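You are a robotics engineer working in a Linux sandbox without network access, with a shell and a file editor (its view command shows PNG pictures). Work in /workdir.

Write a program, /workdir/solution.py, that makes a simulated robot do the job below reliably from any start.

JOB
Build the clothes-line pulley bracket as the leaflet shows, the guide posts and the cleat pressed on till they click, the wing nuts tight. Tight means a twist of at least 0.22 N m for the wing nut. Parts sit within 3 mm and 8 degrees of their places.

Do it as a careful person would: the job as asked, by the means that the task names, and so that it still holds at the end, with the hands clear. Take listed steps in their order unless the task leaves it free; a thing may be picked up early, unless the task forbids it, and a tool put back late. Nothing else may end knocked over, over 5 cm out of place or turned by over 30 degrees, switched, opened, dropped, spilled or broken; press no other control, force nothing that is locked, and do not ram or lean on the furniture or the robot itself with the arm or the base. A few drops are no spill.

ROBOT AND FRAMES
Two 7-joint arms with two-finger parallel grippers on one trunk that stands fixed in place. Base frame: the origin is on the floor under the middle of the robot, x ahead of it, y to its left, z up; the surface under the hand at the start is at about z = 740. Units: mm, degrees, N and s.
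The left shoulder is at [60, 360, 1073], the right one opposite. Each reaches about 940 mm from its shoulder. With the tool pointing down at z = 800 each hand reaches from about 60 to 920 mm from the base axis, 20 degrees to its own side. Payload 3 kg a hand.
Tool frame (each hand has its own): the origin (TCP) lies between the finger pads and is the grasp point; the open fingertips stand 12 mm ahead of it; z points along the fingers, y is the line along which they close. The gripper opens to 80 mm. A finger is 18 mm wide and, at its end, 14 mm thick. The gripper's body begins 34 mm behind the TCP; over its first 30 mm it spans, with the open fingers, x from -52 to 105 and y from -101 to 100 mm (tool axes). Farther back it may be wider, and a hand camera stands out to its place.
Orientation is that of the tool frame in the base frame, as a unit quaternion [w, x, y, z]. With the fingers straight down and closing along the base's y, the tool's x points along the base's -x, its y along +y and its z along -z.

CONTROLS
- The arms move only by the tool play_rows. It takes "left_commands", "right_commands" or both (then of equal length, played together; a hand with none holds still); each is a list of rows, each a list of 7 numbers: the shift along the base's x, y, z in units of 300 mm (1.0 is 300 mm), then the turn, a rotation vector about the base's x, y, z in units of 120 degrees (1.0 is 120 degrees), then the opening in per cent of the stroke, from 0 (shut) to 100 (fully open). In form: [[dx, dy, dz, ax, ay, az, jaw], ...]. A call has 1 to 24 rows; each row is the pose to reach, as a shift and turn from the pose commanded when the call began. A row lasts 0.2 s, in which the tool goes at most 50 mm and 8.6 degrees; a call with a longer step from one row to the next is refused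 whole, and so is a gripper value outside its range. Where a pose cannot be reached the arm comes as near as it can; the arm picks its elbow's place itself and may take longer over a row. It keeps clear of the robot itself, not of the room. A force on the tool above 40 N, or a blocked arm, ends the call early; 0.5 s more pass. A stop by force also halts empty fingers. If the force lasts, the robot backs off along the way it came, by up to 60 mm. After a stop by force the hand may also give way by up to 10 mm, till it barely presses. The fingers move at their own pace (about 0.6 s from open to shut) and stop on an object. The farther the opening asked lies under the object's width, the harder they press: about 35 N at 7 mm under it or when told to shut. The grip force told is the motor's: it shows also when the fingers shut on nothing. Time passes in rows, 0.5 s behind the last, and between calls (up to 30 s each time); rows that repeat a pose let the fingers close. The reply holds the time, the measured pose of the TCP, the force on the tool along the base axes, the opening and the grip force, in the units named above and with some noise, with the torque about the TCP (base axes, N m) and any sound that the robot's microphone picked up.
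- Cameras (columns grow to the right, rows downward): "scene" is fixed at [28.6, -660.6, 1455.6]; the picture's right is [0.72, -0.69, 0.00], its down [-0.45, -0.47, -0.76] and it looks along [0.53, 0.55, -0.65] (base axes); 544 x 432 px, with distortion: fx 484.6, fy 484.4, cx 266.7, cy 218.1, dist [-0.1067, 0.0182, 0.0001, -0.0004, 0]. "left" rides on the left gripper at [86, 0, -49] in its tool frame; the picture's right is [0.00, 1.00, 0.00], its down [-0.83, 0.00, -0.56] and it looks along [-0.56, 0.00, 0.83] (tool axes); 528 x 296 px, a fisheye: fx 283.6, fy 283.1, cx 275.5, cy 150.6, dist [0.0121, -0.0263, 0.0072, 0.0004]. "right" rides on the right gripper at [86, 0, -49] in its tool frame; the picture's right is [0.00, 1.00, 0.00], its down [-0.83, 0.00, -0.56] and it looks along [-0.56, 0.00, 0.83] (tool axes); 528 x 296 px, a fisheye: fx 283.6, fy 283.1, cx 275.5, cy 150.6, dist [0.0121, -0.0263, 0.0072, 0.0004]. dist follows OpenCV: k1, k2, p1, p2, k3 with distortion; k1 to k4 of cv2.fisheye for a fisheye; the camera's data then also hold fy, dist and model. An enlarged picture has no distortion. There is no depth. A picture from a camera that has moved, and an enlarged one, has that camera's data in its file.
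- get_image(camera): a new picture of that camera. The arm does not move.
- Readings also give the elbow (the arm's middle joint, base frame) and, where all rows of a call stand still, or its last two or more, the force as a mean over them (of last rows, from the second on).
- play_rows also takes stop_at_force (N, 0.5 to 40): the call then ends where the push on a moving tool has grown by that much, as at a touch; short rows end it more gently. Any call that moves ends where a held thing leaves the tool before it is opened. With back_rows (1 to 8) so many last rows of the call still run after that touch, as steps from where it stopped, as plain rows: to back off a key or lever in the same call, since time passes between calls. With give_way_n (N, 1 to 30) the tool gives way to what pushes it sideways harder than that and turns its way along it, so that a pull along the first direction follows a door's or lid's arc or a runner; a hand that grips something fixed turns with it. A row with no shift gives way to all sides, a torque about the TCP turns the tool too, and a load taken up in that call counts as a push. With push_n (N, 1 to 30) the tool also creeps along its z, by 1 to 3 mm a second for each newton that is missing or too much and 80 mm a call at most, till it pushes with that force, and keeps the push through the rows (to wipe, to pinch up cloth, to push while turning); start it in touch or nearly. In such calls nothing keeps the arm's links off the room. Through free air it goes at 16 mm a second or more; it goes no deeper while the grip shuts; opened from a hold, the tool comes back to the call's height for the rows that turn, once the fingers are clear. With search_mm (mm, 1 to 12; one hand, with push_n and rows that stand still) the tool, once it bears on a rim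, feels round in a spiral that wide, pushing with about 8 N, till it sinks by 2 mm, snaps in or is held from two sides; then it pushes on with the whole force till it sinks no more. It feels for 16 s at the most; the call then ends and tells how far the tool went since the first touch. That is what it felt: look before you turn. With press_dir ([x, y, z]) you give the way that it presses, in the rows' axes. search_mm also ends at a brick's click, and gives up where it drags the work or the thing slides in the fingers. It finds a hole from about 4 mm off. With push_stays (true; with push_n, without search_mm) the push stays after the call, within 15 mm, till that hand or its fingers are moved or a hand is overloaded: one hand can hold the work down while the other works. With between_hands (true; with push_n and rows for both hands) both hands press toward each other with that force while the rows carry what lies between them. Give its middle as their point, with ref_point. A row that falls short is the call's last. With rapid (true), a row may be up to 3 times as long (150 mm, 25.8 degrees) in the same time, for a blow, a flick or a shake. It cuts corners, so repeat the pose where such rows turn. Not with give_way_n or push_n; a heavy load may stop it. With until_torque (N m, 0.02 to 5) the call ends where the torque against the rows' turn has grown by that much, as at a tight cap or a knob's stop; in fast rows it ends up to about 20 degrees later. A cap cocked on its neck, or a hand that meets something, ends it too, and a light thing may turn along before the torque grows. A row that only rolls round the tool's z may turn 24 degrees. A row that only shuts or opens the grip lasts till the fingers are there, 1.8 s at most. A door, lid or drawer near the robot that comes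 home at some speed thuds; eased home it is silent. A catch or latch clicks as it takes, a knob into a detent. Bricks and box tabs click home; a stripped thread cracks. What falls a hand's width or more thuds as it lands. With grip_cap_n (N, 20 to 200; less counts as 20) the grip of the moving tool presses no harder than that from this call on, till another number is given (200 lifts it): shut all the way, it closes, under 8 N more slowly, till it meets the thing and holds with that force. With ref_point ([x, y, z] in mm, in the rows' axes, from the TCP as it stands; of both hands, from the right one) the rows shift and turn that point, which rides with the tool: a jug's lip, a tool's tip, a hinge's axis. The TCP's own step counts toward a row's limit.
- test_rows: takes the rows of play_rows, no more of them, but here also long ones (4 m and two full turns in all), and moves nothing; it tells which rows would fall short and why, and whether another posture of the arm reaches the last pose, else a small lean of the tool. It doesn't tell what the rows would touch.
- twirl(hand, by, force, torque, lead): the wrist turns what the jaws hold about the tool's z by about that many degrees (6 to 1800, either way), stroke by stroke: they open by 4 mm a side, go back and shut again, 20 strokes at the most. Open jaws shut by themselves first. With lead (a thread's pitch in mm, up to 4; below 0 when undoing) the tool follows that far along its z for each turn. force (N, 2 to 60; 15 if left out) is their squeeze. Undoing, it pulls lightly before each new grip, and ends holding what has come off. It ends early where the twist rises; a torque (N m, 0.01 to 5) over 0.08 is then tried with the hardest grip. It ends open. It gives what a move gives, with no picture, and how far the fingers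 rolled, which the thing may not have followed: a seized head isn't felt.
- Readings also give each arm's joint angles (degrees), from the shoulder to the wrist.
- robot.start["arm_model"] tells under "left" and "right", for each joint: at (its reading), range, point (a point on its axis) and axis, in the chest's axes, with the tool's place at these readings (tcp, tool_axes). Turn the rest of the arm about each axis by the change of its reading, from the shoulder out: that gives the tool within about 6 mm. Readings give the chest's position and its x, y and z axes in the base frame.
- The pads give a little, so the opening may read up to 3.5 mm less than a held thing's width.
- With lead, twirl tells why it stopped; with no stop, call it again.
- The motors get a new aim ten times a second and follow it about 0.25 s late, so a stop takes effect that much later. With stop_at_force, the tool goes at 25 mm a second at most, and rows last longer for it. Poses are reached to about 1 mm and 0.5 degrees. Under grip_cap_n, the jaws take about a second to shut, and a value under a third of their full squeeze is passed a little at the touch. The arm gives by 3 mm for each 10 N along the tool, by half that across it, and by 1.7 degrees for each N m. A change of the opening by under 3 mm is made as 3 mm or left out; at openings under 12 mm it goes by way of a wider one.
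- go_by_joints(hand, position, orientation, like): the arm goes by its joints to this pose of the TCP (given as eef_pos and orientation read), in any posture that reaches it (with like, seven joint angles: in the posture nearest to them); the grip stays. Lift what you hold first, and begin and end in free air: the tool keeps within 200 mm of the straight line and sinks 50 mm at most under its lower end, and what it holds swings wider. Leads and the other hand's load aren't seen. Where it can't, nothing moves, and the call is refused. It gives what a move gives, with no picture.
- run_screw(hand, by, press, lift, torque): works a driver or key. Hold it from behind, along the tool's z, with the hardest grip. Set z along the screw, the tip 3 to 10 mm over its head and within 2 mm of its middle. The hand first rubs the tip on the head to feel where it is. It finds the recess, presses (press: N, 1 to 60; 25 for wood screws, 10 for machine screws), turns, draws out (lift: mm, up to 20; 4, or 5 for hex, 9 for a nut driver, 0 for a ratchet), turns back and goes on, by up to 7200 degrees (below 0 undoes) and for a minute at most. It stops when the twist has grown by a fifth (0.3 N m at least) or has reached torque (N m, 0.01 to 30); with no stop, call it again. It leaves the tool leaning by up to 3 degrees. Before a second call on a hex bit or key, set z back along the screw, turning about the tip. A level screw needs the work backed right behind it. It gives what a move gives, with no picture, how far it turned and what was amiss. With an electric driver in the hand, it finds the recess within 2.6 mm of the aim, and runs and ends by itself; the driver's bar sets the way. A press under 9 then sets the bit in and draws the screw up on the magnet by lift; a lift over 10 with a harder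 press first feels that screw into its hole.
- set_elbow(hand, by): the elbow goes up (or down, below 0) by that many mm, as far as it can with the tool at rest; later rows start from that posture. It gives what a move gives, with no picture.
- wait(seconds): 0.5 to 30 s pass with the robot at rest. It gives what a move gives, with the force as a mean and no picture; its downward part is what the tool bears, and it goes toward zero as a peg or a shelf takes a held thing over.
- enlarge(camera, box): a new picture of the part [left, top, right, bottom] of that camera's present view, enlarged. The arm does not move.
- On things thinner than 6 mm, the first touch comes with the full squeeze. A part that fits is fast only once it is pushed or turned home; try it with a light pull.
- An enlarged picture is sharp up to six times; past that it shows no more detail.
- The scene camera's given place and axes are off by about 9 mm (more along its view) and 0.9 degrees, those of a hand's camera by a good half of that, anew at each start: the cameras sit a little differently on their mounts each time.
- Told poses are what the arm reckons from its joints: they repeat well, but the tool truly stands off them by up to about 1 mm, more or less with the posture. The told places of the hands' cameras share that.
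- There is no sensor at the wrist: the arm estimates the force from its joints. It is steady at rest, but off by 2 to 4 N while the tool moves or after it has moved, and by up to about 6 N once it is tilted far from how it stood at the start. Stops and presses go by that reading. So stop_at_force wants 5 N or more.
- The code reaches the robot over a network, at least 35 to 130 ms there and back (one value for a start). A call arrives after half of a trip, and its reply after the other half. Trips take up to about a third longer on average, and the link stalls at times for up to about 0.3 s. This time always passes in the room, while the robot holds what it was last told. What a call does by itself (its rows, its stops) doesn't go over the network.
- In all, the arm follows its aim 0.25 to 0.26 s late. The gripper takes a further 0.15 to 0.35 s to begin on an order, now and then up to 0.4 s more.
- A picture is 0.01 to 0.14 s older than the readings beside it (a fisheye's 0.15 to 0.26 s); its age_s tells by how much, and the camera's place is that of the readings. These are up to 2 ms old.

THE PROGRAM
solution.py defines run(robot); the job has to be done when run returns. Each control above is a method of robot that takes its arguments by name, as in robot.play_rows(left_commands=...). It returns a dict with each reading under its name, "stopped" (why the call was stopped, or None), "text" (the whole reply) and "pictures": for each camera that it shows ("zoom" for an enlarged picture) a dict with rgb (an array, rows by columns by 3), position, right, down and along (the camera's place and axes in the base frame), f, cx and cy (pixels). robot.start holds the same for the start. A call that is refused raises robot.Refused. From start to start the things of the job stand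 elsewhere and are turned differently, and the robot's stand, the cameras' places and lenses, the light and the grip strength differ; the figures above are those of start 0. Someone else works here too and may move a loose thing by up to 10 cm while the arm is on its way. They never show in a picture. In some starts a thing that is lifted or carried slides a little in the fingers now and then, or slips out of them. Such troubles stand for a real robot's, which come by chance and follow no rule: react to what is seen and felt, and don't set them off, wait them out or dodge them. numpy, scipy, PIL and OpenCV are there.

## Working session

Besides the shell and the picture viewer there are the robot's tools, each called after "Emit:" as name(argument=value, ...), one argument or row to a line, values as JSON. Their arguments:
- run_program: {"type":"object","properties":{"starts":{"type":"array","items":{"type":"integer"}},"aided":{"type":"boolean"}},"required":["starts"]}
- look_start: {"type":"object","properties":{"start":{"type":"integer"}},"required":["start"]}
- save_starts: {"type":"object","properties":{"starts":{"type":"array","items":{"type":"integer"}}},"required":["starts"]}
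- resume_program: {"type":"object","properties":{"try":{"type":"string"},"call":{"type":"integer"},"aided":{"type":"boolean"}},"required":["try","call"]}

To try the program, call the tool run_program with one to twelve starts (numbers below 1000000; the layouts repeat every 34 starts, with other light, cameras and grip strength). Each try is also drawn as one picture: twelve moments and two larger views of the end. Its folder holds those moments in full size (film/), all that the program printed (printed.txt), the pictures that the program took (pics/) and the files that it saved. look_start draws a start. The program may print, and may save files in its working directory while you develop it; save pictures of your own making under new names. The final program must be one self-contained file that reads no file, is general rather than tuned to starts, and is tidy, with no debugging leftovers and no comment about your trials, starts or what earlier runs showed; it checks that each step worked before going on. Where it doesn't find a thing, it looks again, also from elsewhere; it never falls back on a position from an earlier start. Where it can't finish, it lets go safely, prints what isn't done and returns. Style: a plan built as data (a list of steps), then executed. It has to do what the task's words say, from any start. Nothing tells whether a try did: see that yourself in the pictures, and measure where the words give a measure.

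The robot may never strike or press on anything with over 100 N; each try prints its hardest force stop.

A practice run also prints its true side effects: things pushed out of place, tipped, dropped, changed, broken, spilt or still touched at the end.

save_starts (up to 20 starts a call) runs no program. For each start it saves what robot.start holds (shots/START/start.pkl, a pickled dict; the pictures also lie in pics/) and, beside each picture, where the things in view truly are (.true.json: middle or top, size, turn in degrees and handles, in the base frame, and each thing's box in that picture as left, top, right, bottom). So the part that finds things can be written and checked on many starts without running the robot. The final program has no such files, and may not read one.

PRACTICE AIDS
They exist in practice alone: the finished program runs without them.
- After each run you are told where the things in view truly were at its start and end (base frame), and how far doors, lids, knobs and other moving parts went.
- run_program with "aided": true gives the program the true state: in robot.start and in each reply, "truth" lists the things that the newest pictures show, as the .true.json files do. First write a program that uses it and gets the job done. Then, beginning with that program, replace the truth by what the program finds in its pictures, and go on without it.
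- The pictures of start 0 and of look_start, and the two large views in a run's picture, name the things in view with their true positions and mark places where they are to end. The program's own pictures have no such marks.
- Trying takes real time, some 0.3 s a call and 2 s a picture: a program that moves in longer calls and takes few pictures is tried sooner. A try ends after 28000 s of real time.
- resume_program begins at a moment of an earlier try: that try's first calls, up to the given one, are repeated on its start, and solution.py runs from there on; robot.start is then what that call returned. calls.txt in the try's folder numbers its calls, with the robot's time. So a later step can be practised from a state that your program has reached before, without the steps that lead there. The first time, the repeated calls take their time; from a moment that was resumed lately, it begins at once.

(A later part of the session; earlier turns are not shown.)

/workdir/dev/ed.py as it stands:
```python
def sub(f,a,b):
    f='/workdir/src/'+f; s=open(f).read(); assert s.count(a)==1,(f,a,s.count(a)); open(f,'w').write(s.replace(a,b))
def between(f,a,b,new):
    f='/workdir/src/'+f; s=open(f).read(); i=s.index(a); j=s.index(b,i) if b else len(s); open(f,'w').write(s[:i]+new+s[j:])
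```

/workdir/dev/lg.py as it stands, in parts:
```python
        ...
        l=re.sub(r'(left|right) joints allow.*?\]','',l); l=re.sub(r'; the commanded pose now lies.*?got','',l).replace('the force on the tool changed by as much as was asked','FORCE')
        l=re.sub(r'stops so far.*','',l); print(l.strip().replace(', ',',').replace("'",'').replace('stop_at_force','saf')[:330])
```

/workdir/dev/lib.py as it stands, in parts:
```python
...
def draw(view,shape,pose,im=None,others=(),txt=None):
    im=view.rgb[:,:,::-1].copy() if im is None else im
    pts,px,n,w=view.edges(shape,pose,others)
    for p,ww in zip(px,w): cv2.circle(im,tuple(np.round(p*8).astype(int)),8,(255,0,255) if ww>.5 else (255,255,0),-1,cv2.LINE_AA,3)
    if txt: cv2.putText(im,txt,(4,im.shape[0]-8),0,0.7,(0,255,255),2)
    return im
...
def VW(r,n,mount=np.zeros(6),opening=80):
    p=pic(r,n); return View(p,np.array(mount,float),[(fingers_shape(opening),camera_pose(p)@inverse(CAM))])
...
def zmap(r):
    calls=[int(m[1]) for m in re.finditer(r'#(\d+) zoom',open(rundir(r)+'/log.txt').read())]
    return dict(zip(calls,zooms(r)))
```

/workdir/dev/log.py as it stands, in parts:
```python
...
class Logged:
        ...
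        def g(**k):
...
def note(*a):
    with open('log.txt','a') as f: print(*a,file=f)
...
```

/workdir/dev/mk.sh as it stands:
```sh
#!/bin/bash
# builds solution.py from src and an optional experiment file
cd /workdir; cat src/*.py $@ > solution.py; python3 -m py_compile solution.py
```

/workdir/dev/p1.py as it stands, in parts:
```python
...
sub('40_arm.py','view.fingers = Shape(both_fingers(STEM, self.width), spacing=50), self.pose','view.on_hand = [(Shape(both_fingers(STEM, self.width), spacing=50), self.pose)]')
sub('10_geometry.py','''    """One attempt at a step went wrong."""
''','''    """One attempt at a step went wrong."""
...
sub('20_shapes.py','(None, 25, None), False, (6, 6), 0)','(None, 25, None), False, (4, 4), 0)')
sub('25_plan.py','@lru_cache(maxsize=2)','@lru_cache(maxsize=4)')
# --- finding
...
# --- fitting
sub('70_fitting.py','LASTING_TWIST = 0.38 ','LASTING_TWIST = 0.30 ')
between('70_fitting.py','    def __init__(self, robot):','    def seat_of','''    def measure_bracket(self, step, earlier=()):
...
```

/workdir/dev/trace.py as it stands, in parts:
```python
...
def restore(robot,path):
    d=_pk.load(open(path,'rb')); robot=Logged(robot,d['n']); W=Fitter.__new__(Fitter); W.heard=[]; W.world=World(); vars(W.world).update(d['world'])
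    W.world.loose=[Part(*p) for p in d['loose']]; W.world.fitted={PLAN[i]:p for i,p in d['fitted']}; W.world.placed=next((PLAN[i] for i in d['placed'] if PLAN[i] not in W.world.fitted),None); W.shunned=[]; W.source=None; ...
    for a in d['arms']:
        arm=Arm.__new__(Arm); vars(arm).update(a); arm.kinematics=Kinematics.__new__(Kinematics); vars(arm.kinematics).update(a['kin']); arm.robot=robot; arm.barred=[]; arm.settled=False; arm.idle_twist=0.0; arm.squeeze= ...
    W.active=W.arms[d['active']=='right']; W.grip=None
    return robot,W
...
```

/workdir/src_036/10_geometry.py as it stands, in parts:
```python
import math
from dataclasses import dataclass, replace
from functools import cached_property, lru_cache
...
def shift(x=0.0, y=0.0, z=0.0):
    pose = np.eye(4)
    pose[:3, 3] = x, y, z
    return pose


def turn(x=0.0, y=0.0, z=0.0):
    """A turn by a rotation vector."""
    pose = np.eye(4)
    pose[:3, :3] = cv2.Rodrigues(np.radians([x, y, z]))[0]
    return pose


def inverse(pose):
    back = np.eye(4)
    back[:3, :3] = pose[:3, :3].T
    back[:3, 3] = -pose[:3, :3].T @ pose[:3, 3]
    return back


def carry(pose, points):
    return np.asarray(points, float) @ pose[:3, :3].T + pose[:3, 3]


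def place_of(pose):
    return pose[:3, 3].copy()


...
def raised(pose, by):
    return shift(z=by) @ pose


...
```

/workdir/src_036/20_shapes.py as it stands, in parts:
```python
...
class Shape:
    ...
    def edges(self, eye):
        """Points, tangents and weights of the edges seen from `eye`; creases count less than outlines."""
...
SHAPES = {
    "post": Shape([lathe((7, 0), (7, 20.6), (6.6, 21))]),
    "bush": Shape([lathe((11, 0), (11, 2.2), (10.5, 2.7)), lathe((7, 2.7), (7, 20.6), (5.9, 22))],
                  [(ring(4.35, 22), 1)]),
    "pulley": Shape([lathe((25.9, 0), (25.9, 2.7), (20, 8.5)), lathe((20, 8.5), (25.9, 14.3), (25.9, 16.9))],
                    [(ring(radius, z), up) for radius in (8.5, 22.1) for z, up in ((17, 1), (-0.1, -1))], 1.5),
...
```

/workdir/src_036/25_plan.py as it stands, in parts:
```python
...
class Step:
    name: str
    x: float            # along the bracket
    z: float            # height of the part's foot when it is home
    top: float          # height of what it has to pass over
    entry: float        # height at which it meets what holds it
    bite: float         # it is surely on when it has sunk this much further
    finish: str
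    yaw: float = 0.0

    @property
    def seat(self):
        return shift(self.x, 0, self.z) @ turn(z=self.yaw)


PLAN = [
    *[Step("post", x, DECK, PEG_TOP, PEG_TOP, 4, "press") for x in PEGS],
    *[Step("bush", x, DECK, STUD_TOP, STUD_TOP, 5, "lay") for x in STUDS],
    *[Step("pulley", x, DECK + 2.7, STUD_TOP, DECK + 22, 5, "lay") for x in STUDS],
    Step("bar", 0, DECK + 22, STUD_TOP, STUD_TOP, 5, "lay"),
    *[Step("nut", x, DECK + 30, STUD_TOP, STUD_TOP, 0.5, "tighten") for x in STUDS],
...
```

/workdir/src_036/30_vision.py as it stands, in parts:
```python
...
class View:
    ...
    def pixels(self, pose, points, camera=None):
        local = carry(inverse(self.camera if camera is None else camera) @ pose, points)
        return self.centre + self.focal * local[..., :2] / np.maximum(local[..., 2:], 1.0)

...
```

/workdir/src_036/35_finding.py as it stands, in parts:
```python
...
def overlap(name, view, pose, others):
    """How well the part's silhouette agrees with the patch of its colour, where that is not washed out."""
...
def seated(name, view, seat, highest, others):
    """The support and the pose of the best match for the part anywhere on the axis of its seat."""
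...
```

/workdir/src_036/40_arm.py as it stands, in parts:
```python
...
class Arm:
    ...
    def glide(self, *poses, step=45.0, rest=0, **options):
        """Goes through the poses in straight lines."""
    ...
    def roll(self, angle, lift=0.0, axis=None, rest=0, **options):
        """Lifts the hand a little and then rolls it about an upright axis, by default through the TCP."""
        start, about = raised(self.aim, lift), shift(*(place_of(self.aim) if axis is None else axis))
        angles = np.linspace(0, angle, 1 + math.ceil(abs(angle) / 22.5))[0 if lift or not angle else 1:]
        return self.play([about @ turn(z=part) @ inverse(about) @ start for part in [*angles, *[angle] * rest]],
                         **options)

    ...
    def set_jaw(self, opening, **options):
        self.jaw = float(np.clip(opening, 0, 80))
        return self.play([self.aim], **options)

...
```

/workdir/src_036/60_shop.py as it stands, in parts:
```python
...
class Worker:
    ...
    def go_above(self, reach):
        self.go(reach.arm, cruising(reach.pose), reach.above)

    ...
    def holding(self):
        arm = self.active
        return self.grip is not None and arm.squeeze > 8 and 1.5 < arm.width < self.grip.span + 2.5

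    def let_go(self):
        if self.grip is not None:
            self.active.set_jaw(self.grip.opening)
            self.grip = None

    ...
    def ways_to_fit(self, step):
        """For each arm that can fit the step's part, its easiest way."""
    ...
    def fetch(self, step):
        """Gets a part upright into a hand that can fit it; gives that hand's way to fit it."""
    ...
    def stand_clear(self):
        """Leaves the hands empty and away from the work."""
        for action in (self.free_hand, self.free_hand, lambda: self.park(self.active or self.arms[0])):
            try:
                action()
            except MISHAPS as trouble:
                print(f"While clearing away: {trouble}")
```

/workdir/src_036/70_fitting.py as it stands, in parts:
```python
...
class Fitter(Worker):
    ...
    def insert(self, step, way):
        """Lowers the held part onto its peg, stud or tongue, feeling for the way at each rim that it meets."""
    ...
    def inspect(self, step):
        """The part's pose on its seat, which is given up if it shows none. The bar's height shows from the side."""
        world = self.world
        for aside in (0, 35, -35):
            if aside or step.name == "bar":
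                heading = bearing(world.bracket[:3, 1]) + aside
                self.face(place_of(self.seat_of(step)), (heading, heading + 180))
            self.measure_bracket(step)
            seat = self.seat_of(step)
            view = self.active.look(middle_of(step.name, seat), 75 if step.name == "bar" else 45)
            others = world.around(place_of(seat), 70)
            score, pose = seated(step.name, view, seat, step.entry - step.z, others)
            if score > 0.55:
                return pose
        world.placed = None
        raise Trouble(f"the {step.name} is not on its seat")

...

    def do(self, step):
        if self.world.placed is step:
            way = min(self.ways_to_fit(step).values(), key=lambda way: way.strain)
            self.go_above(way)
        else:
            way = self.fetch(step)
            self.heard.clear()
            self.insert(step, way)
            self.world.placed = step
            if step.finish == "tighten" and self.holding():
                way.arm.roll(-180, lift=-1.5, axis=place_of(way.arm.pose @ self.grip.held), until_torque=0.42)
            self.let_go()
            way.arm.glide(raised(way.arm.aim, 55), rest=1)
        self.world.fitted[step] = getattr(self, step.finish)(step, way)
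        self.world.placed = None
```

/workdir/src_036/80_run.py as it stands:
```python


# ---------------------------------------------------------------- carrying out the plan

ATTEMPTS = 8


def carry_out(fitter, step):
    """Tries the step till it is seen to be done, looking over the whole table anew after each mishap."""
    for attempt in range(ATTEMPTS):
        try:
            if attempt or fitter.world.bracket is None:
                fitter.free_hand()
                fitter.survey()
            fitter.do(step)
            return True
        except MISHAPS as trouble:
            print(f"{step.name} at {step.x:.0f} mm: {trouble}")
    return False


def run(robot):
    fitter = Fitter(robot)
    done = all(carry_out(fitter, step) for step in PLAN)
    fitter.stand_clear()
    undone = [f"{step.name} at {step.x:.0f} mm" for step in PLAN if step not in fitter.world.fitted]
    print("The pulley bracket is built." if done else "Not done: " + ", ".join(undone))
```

```bash
cd /workdir/runs; grep -ho "its limit at [0-9]* N" 02[3-9]*/log.txt 03*/log.txt | awk '{print $4}' | sort -n | tail -8 | tr '\n' ' '; echo; for x in "212 357" "217 1223" "231 120"; do set -- $x; grep -B5 -A3 "#$2 " 037_start$1/log.txt | grep -v zoom| sed 's/stops so far.*//; s/stopped in row/SR/; s/(the readings.*//' | cut -c1-200; echo; done; cat > ../dev/slips.py <<'E'
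import glob,re,numpy as np
for f in sorted(glob.glob('/workdir/runs/03[3-9]*/log.txt')+glob.glob('/workdir/runs/04*/log.txt')):
    L=open(f,errors='ignore').read().splitlines(); out=[]; prev=None; br=None
    for i,l in enumerate(L):
        m=re.match(r'(measure_bracket|survey) \((.*?),(.*?),(.*?)\|yaw(\S+)',l)
        if m: br=(np.array([float(m[2]),float(m[3])]),np.radians(float(m[5])))
        m=re.match(r'\s+#(\d+) (\S+) (\w) (\S+).*p=(\[.*?\]).* w=(\S+) g=(\S+)',l)
        if m:
            cur=(m[4],np.array(eval(m[5])),float(m[6]),float(m[7]),float(m[2]))
            if cur[2]>3 and cur[3]>15 and not(prev and prev[2]>3 and prev[3]>15): t0=cur[4]
            if prev and prev[2]>8 and prev[3]>15 and cur[2]<prev[2]-5 and cur[3]>10 and prev[2]<60:
                t=next((x for x in L[i:i+25] if x.startswith('TROUBLE')),'')
                d=cur[1][:2]-br[0]; a=br[1]
                if t: out.append(f"{t.split()[3]} {cur[0]} {prev[4]-t0:.0f}-{cur[4]-t0:.0f}s z{cur[1][2]:.0f} off{abs(-d[0]*np.sin(a)+d[1]*np.cos(a)):.0f}")
            prev=cur
    if out: print(f.split('runs/')[1][:-8].replace('_start',':'),' | '.join(out))
E
python3 ../dev/slips.py
```

```text
50 50 51 51 51 52 53 54 
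measure bush True 0.99 (854.1,-247.2,740.0|yaw0.0 lean0.0 to0)
   #354 456.3 r play1  p=[853.2, -246.6, 889.6] F=[-0.3, 0.0, -0.5] M=-0.03 w=37.0 g=0.0  
   #355 457.7 r play4  p=[853.1, -247.3, 781.2] F=[-0.7, -0.1, -0.4] M=-0.07 w=37.0 g=0.0  
   #356 460.3 r play10 {'stop_at_force': 7.0} p=[852.9, -247.5, 756.9] F=[-1.1, 0.0, -0.5] M=0.01 w=37.0 g=0.0  
   #357 461.4 r play1  p=[852.9, -247.8, 757.7] F=[-0.9, -0.7, 0.6] M=0.07 w=13.2 g=33.6 SR 1 (right hand): the force on the tool passed its limit at 40 N 
   #358 462.6 r play3  p=[852.5, -247.6, 889.4] F=[-0.5, -0.1, -1.8] M=-0.03 w=0.0 g=25.6  
pick right bush tilt -20 w=0.0
   #359 465.2 r go_b  p=[578.7, -204.6, 889.5] F=[-0.3, 1.9, -0.5] M=-0.03 w=0.0 g=25.9  

measure nut True 0.97 (867.3,-307.6,748.4|yaw26.1 lean90.0 to-64)
   #1220 1707.0 r play1  p=[870.6, -317.9, 890.3] F=[1.4, -2.6, 0.3] M=0.18 w=40.6 g=0.1  
   #1221 1708.5 r play4  p=[870.6, -318.7, 780.2] F=[0.7, -3.3, 0.8] M=0.13 w=40.6 g=0.0  
   #1222 1711.2 r play10 {'stop_at_force': 7.0} p=[870.4, -319.0, 756.4] F=[1.5, -2.6, 1.2] M=0.23 w=40.6 g=0.0  
   #1223 1712.4 r play1  p=[870.2, -319.1, 758.6] F=[1.9, -2.3, 1.1] M=0.29 w=10.6 g=37.3 SR 1 (right hand): the force on the tool passed its limit at 40 N 
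   #1224 1713.6 r play3  p=[870.5, -318.9, 888.8] F=[1.4, -2.7, -1.9] M=0.09 w=10.6 g=36.9  
pick right nut tilt 45 w=10.6
   #1225 1715.4 r go_b  p=[749.8, -320.0, 979.8] F=[1.2, -3.4, -0.8] M=0.18 w=10.6 g=36.9  

   #116 136.0 l play1  p=[652.5, 191.0, 753.4] F=[-0.8, -1.0, 2.3] M=0.24 w=20.6 g=39.6  
   #117 137.4 l play4  p=[651.8, 190.4, 889.7] F=[-0.2, -0.8, 0.7] M=0.04 w=20.6 g=40.0  
pick left post tilt 0 w=20.6
   #118 139.2 l go_b  p=[556.1, 108.0, 890.1] F=[0.4, 0.3, -0.4] M=0.09 w=20.6 g=39.7  
   #119 140.6 l play4  p=[555.8, 107.5, 777.2] F=[-0.8, -2.4, 1.8] M=0.18 w=20.6 g=39.6  
   #120 143.4 l play10 {'stop_at_force': 6} p=[555.6, 107.8, 753.5] F=[-1.6, 0.4, 1.4] M=0.17 w=20.6 g=40.5 SR 10 (left hand): the force on the tool passed its limit at 40 N 
   #121 144.6 l play1  p=[555.5, 107.9, 753.4] F=[-1.7, 0.6, 0.9] M=0.21 w=36.4 g=0.1  
   #122 145.9 l play4  p=[555.2, 107.5, 889.6] F=[-0.5, -1.5, -0.1] M=0.23 w=36.4 g=0.2  
put (560.6,117.0,747.0|yaw-30.0 lean90.0 to-120)

035:136 nut go_b 1-3s z891 off193
035:139 bar go_b 1-3s z894 off47
035:150 post go_b 1-4s z883 off130
035:153 bush play3 0-1s z890 off180
035:157 nut play4 5-6s z831 off1
036:147 post play3 0-1s z891 off57 | bush play3 0-1s z890 off235 | pulley go_b 1-3s z872 off260 | nut go_b 1-3s z881 off66
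036:164 nut go_b 1-4s z868 off155
036:181 pulley go_b 1-3s z883 off284 | nut go_b 1-4s z891 off45
036:199 bush go_b 1-3s z894 off68
037:188 bush play3 0-1s z890 off177
037:209 bush play3 0-1s z883 off97
037:211 bush go_b 1-3s z891 off40
037:212 bush play3 0-1s z889 off294
037:213 nut go_b 1-5s z876 off195
037:223 bar play3 0-1s z890 off110
037:231 bush play3 0-1s z890 off354 | nut go_b 1-4s z891 off76
```

```bash
cd /workdir/dev; cat > neg.py <<'E'
from st import *
import collections,random
random.seed(1)
res=collections.defaultdict(list); worst=[]
for d in sorted(glob.glob('/workdir/runs/037*')):
    r=(37,int(d.split('start')[1])); zm=zmap(r); mounts={}; k=-1; todo=[]; w=80; gq=0
    for l in open(d+'/log.txt',errors='ignore'):
        m=re.match(r'\s+#(\d+) zoom (\w+)',l)
        if m: n=int(m[1]); hand=m[2]
        m=re.search(r' w=(\S+) g=(\S+)',l)
        if m: w=float(m[1]); gq=float(m[2])
        if l.startswith('camera_mount'): mounts[hand]=eval(l.split(' ',1)[1])
        if l.startswith('STEP'): p=l.split(); k=next(i for i,s in enumerate(PLAN) if s.name==p[1] and s.x==float(p[2]))
        m=re.match(r'measure_bracket \((.*?),(.*?),(.*?)\|yaw(\S+)',l)
        if m and gq<5:
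            B=shift(*map(float,m.groups()[:3]))@turn(z=float(m[4]))
            for j,s in enumerate(PLAN):
                below={'pulley':'bush','nut':'bar','bar':'pulley'}.get(s.name)
                ok=all(i<=k for i,t in enumerate(PLAN) if t.name==below and (t.x==s.x or 'bar' in(s.name,t.name)))
                if j>k and ok and abs(s.x-PLAN[k].x)<(130 if s.name=='bar' else 81): todo.append((s,n,hand,w,B,k))
    random.shuffle(todo); cnt=collections.Counter()
    for s,n,hand,w,B,k in todo:
        if cnt[s.name]>=3: continue
        v=VW(r,zm[n],mounts[hand],round(w)); seat=B@s.seat
        px=v.pixels(seat,SHAPES[s.name].corners.mean(0))
        if not((px>30)&(px<v.size-30)).all(): continue
        cnt[s.name]+=1
        others=[(SHAPES['bracket'],B)]+[(SHAPES[t.name],B@t.seat) for t in PLAN[:k+1] if t.name!='nut']
        sc,pose=seated(s.name,v,seat,s.entry-s.z,others); res[s.name].append(sc); worst.append((sc,s.name,r,n,pose[2,3]-seat[2,3]))
for k,v in res.items(): print(k,len(v),np.percentile(v,[50,90,100]))
print([(round(a,2),b,c,d,round(e,1)) for a,b,c,d,e in sorted(worst,key=lambda x:-x[0])[:8]])
E
python3 neg.py; grep -h '^seated' ../runs/03[5-7]*/log.txt | awk '{a[$2]=a[$2]" "$3} END{for(k in a) print k a[k]}' | python3 -c "
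import sys,numpy as np
for l in sys.stdin: p=l.split(); print(p[0],len(p)-1,np.sort(np.array(p[1:],float))[:6])"
```

```text
pulley 36 [0.18 0.22 0.27]
cleat 36 [0.22 0.27 0.32]
post 24 [0.17 0.4  0.46]
bush 36 [0.2  0.28 0.63]
nut 31 [0.28 0.52 0.9 ]
[(0.9, 'nut', (37, 209), 709, np.float64(11.5)), (0.88, 'nut', (37, 217), 785, np.float64(3.1)), (0.66, 'nut', (37, 198), 890, np.float64(11.0)), (0.63, 'bush', (37, 214), 108, np.float64(35.0)), (0.52, 'nut', (37, 231), 782, np.float64(3.1)), (0.46, 'post', (37, 211), 175, np.float64(3.7)), (0.44, 'post', (37, 209), 121, np.float64(2.6)), (0.43, 'nut', (37, 209), 921, np.float64(2.1))]
nut 718 [0.68 0.72 0.72 0.74 0.75 0.75]
pulley 122 [0.79 0.8  0.8  0.81 0.82 0.84]
bush 127 [0.86 0.86 0.87 0.87 0.88 0.88]
cleat 54 [0.82 0.85 0.86 0.86 0.86 0.86]
post 209 [0.93 0.95 0.97 0.97 0.97 0.98]
bar 29 [0.93 0.95 0.95 0.95 0.95 0.95]
```

```bash
cd /workdir/dev; python3 - <<'E'
s=open('neg.py').read()
s=s.replace("worst.append((sc,s.name,r,n,pose[2,3]-seat[2,3]))","""worst.append((sc,s.name,r,n,pose[2,3]-seat[2,3]))
        if sc>.5: ims.append(draw(v,SHAPES[s.name],pose,g(v.rgb[:,:,::-1]).copy(),others,txt='%s %.2f n%d/%d ov%.2f'%(s.name,sc,len(v.edges(SHAPES[s.name],pose,others)[0]),len(SHAPES[s.name].edges(carry(inverse(pose),place_of(v.camera)))[0]),overlap(s.name,v,pose,[]))))""").replace("worst=[]","worst=[]; ims=[]")+"\nmont(ims,3,'/workdir/a.png',.8)\n"
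open('neg2.py','w').write(s)
E
python3 neg2.py >/dev/null
```

```text
(no output)
```

View /workdir/a.png

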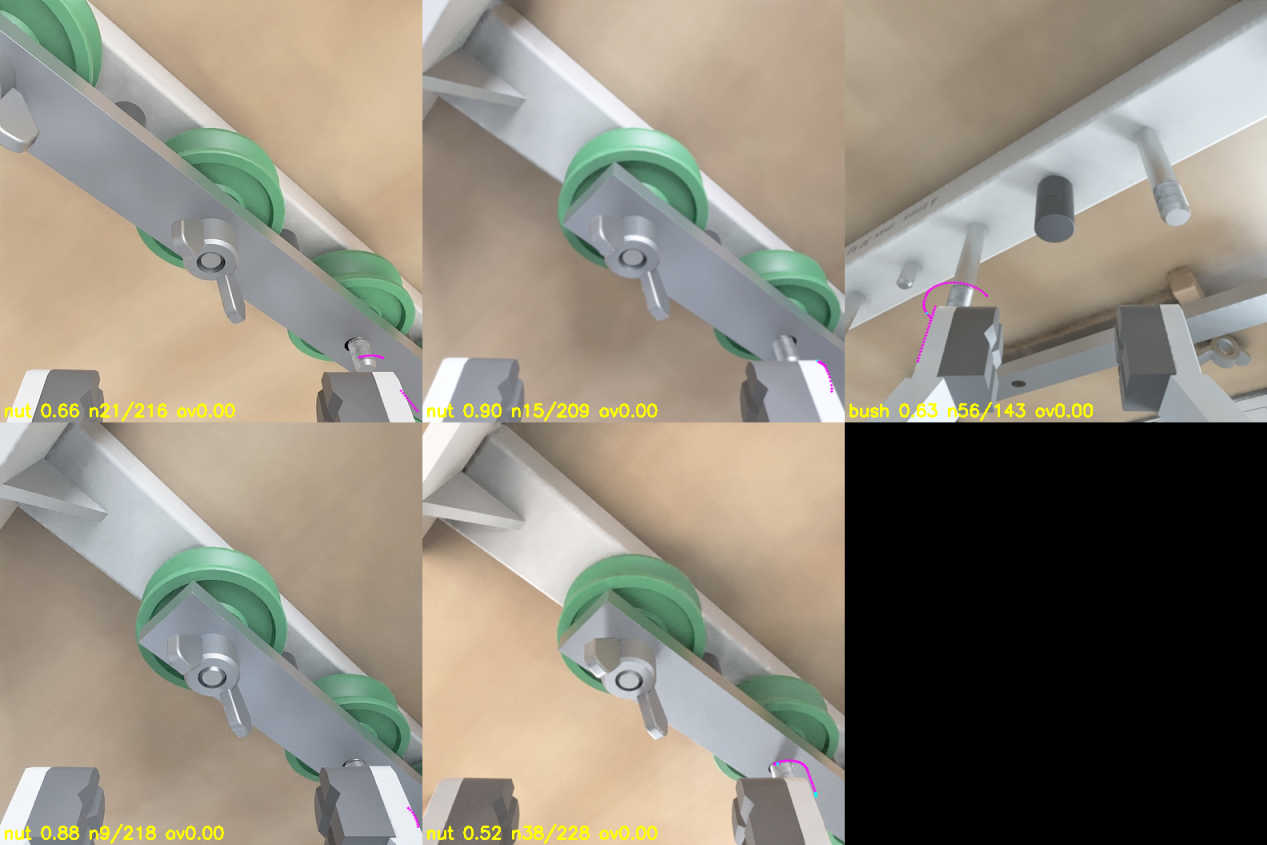

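```bash
cd /workdir/dev; python3 - <<'E'
from ed import *
sub('70_fitting.py','if score > 0.55:','if score > 0.6:')
between('70_fitting.py','    def do(self, step):',None,'''    # -------- one step

    def put_on(self, step):
        """Fetches a part and leaves it on its seat; one that slips out on the way may have landed there too."""
        way = self.fetch(step)
        self.heard.clear()
        try:
            self.insert(step, way)
        except Trouble:
            if self.holding():
                raise
        self.world.placed = step
        if self.holding():
            if step.finish == "tighten":
                way.arm.roll(-180, lift=-1.5, axis=place_of(way.arm.pose @ self.grip.held), until_torque=0.42)
            self.let_go()
            way.arm.glide(raised(way.arm.aim, 55), rest=1)
        else:
            print(f"{step}: the {step.name} slipped out")
            self.let_go()
            self.go_above(way)
        return way

    def do(self, step):
        if self.world.placed is step:
            way = min(self.ways_to_fit(step).values(), key=lambda way: way.strain)
            self.go_above(way)
        else:
            way = self.put_on(step)
        self.world.fitted[step] = getattr(self, step.finish)(step, way)
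        self.world.placed = None
''')
sub('25_plan.py','''    @property
    def seat(self):''','''    def __str__(self):
        return f"{self.name} at {self.x:.0f} mm"

    @property
    def seat(self):''')
sub('80_run.py','print(f"{step.name} at {step.x:.0f} mm: {trouble}")','print(f"{step}: {trouble}")')
sub('80_run.py','[f"{step.name} at {step.x:.0f} mm" for step','[str(step) for step')
sub('10_geometry.py','import math\n','''"""Builds the clothes-line pulley bracket.

PLAN lists the steps in the leaflet's order. Parts are found by fitting their outlines to pictures from the hands'
cameras, stood upright on the table where need be, and felt onto their seats. Each step is checked by sight, and
by click or twist, before the next one begins.
"""
import math
''')
E
cat res.py; grep STEP ../runs/037_start214/log.txt | cut -c1-40 | tr '\n' ';'
```

```text
def run(robot):
    robot,W=restore(robot,'/workdir/runs/026_start81/state404.pkl')
    for a in W.arms: a.robot=robot
    for step in PLAN[11:13]: carry_out(W,step)
    W.stand_clear()
STEP post -80.0 call 40 t 34.5;STEP post 0.0 call 120 t 156.3;STEP post 80.0 call 201 t 255.8;STEP bush -120.0 call 282 t 367.5;STEP bush -40.0 call 313 t 405.0;STEP bush 40.0 call 344 t 446.1;STEP bush 120.0 call 375 t 483.5;STEP pulley -120.0 call 405 t 518.9;STEP pulley -40.0 call 436 t 558.1;STEP pulley 40.0 call 466 t 594.0;STEP pulley 120.0 call 496 t 631.4;STEP bar 0 call 526 t 668.8;STEP nut -120.0 call 561 t 713.3;STEP nut -40.0 call 772 t 1008.1;STEP nut 40.0 call 968 t 1276.8;STEP nut 120.0 call 1180 t 1566.6;STEP cleat 176.0 call 1376 t 1831.9;
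```

```bash
cd /workdir; cp runs/037_start214/state375.pkl /workdir/dev/s375.pkl; cat > dev/res.py <<'E'

def run(robot):
    robot,W=restore(robot,'/workdir/dev/s375.pkl')
    for a in W.arms: a.robot=robot
    drops={PLAN[6]:2,PLAN[7]:2,PLAN[8]:1,PLAN[12]:2}; seen={}
    check=Fitter.check_grip
    def dropping(self):
        step=next(s for s in PLAN if s not in self.world.fitted); seen[step]=seen.get(step,0)+1
        if drops.get(step)==seen[step]: self.active.set_jaw(self.grip.opening); note('DROPPED')
        check(self)
    Fitter.check_grip=dropping
    print(all(carry_out(W,step) for step in PLAN[6:13]))
    W.stand_clear()
E
bash dev/mk.sh dev/log.py dev/trace.py dev/res.py
```

```text
(no output)
```

Emit:
resume_program(
  try="037_start214",
  call=375,
)

```text
start 214: the program ran to its end; ended at 1006 s after 408 calls; force stops 0; side effects: none; picture: runs/038_start214/film.png
truly, at the start (base frame, mm): pulley bracket arm middle [533.0, 33.0, 771.0], turned -86.0 degrees; keeper bar middle [650.0, 50.0, 758.0], turned -90.0 degrees; flanged bush middle [425.0, -255.0, 751.0], turned -47.0 degrees; line pulley middle [720.0, 232.0, 748.0], turned 7.0 degrees; flanged bush middle [739.0, -369.0, 751.0], turned 141.0 degrees; line pulley middle [718.0, 464.0, 748.0], turned -121.0 degrees; flanged bush middle [715.0, -112.0, 751.0], turned -44.0 degrees; line pulley middle [723.0, 338.0, 748.0], turned 37.0 degrees; flanged bush middle [827.0, -260.0, 751.0], turned -121.0 degrees; line pulley middle [558.0, 355.0, 748.0], turned 14.0 degrees; wing nut middle [540.0, -217.0, 748.0], turned 36.0 degrees; wing nut middle [780.0, -217.0, 748.0], turned 106.0 degrees; wing nut middle [724.0, -273.0, 748.0], turned 6.0 degrees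; wing nut middle [713.0, 126.0, 748.0], turned 59.0 degrees; guide post middle [701.0, 70.0, 747.0], turned -36.0 degrees; guide post middle [500.0, 412.0, 747.0], turned -23.0 degrees
truly, at the end (base frame, mm): pulley bracket arm middle [536.0, 32.0, 771.0], turned -87.0 degrees; keeper bar middle [535.0, 31.0, 786.0], turned -87.0 degrees; flanged bush middle [534.0, 71.0, 771.0], turned -34.0 degrees; line pulley middle [534.0, 71.0, 771.0], turned -54.0 degrees; flanged bush middle [538.0, -9.0, 771.0], turned -175.0 degrees; line pulley middle [542.0, -89.0, 771.0], turned 149.0 degrees; flanged bush middle [529.0, 151.0, 771.0], turned 0.0 degrees; line pulley middle [538.0, -10.0, 771.0], turned -38.0 degrees; flanged bush middle [542.0, -89.0, 771.0], turned -77.0 degrees; line pulley middle [530.0, 151.0, 771.0], turned -62.0 degrees; wing nut middle [540.0, -217.0, 748.0], turned 36.0 degrees; wing nut middle [780.0, -217.0, 748.0], turned 106.0 degrees; wing nut middle [724.0, -273.0, 748.0], turned 6.0 degrees; wing nut middle [529.0, 151.0, 800.0], turned -96.0 degrees; guide post middle [536.0, 31.0, 771.0], turned 15.0 degrees; guide post middle [531.0, 111.0, 771.0], turned -119.0 degrees
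bush at 120 mm: the bush slipped out
pulley at -120 mm: the pulley slipped out
pulley at -40 mm: the pulley slipped out
nut at -120 mm: the nut slipped out
True
```

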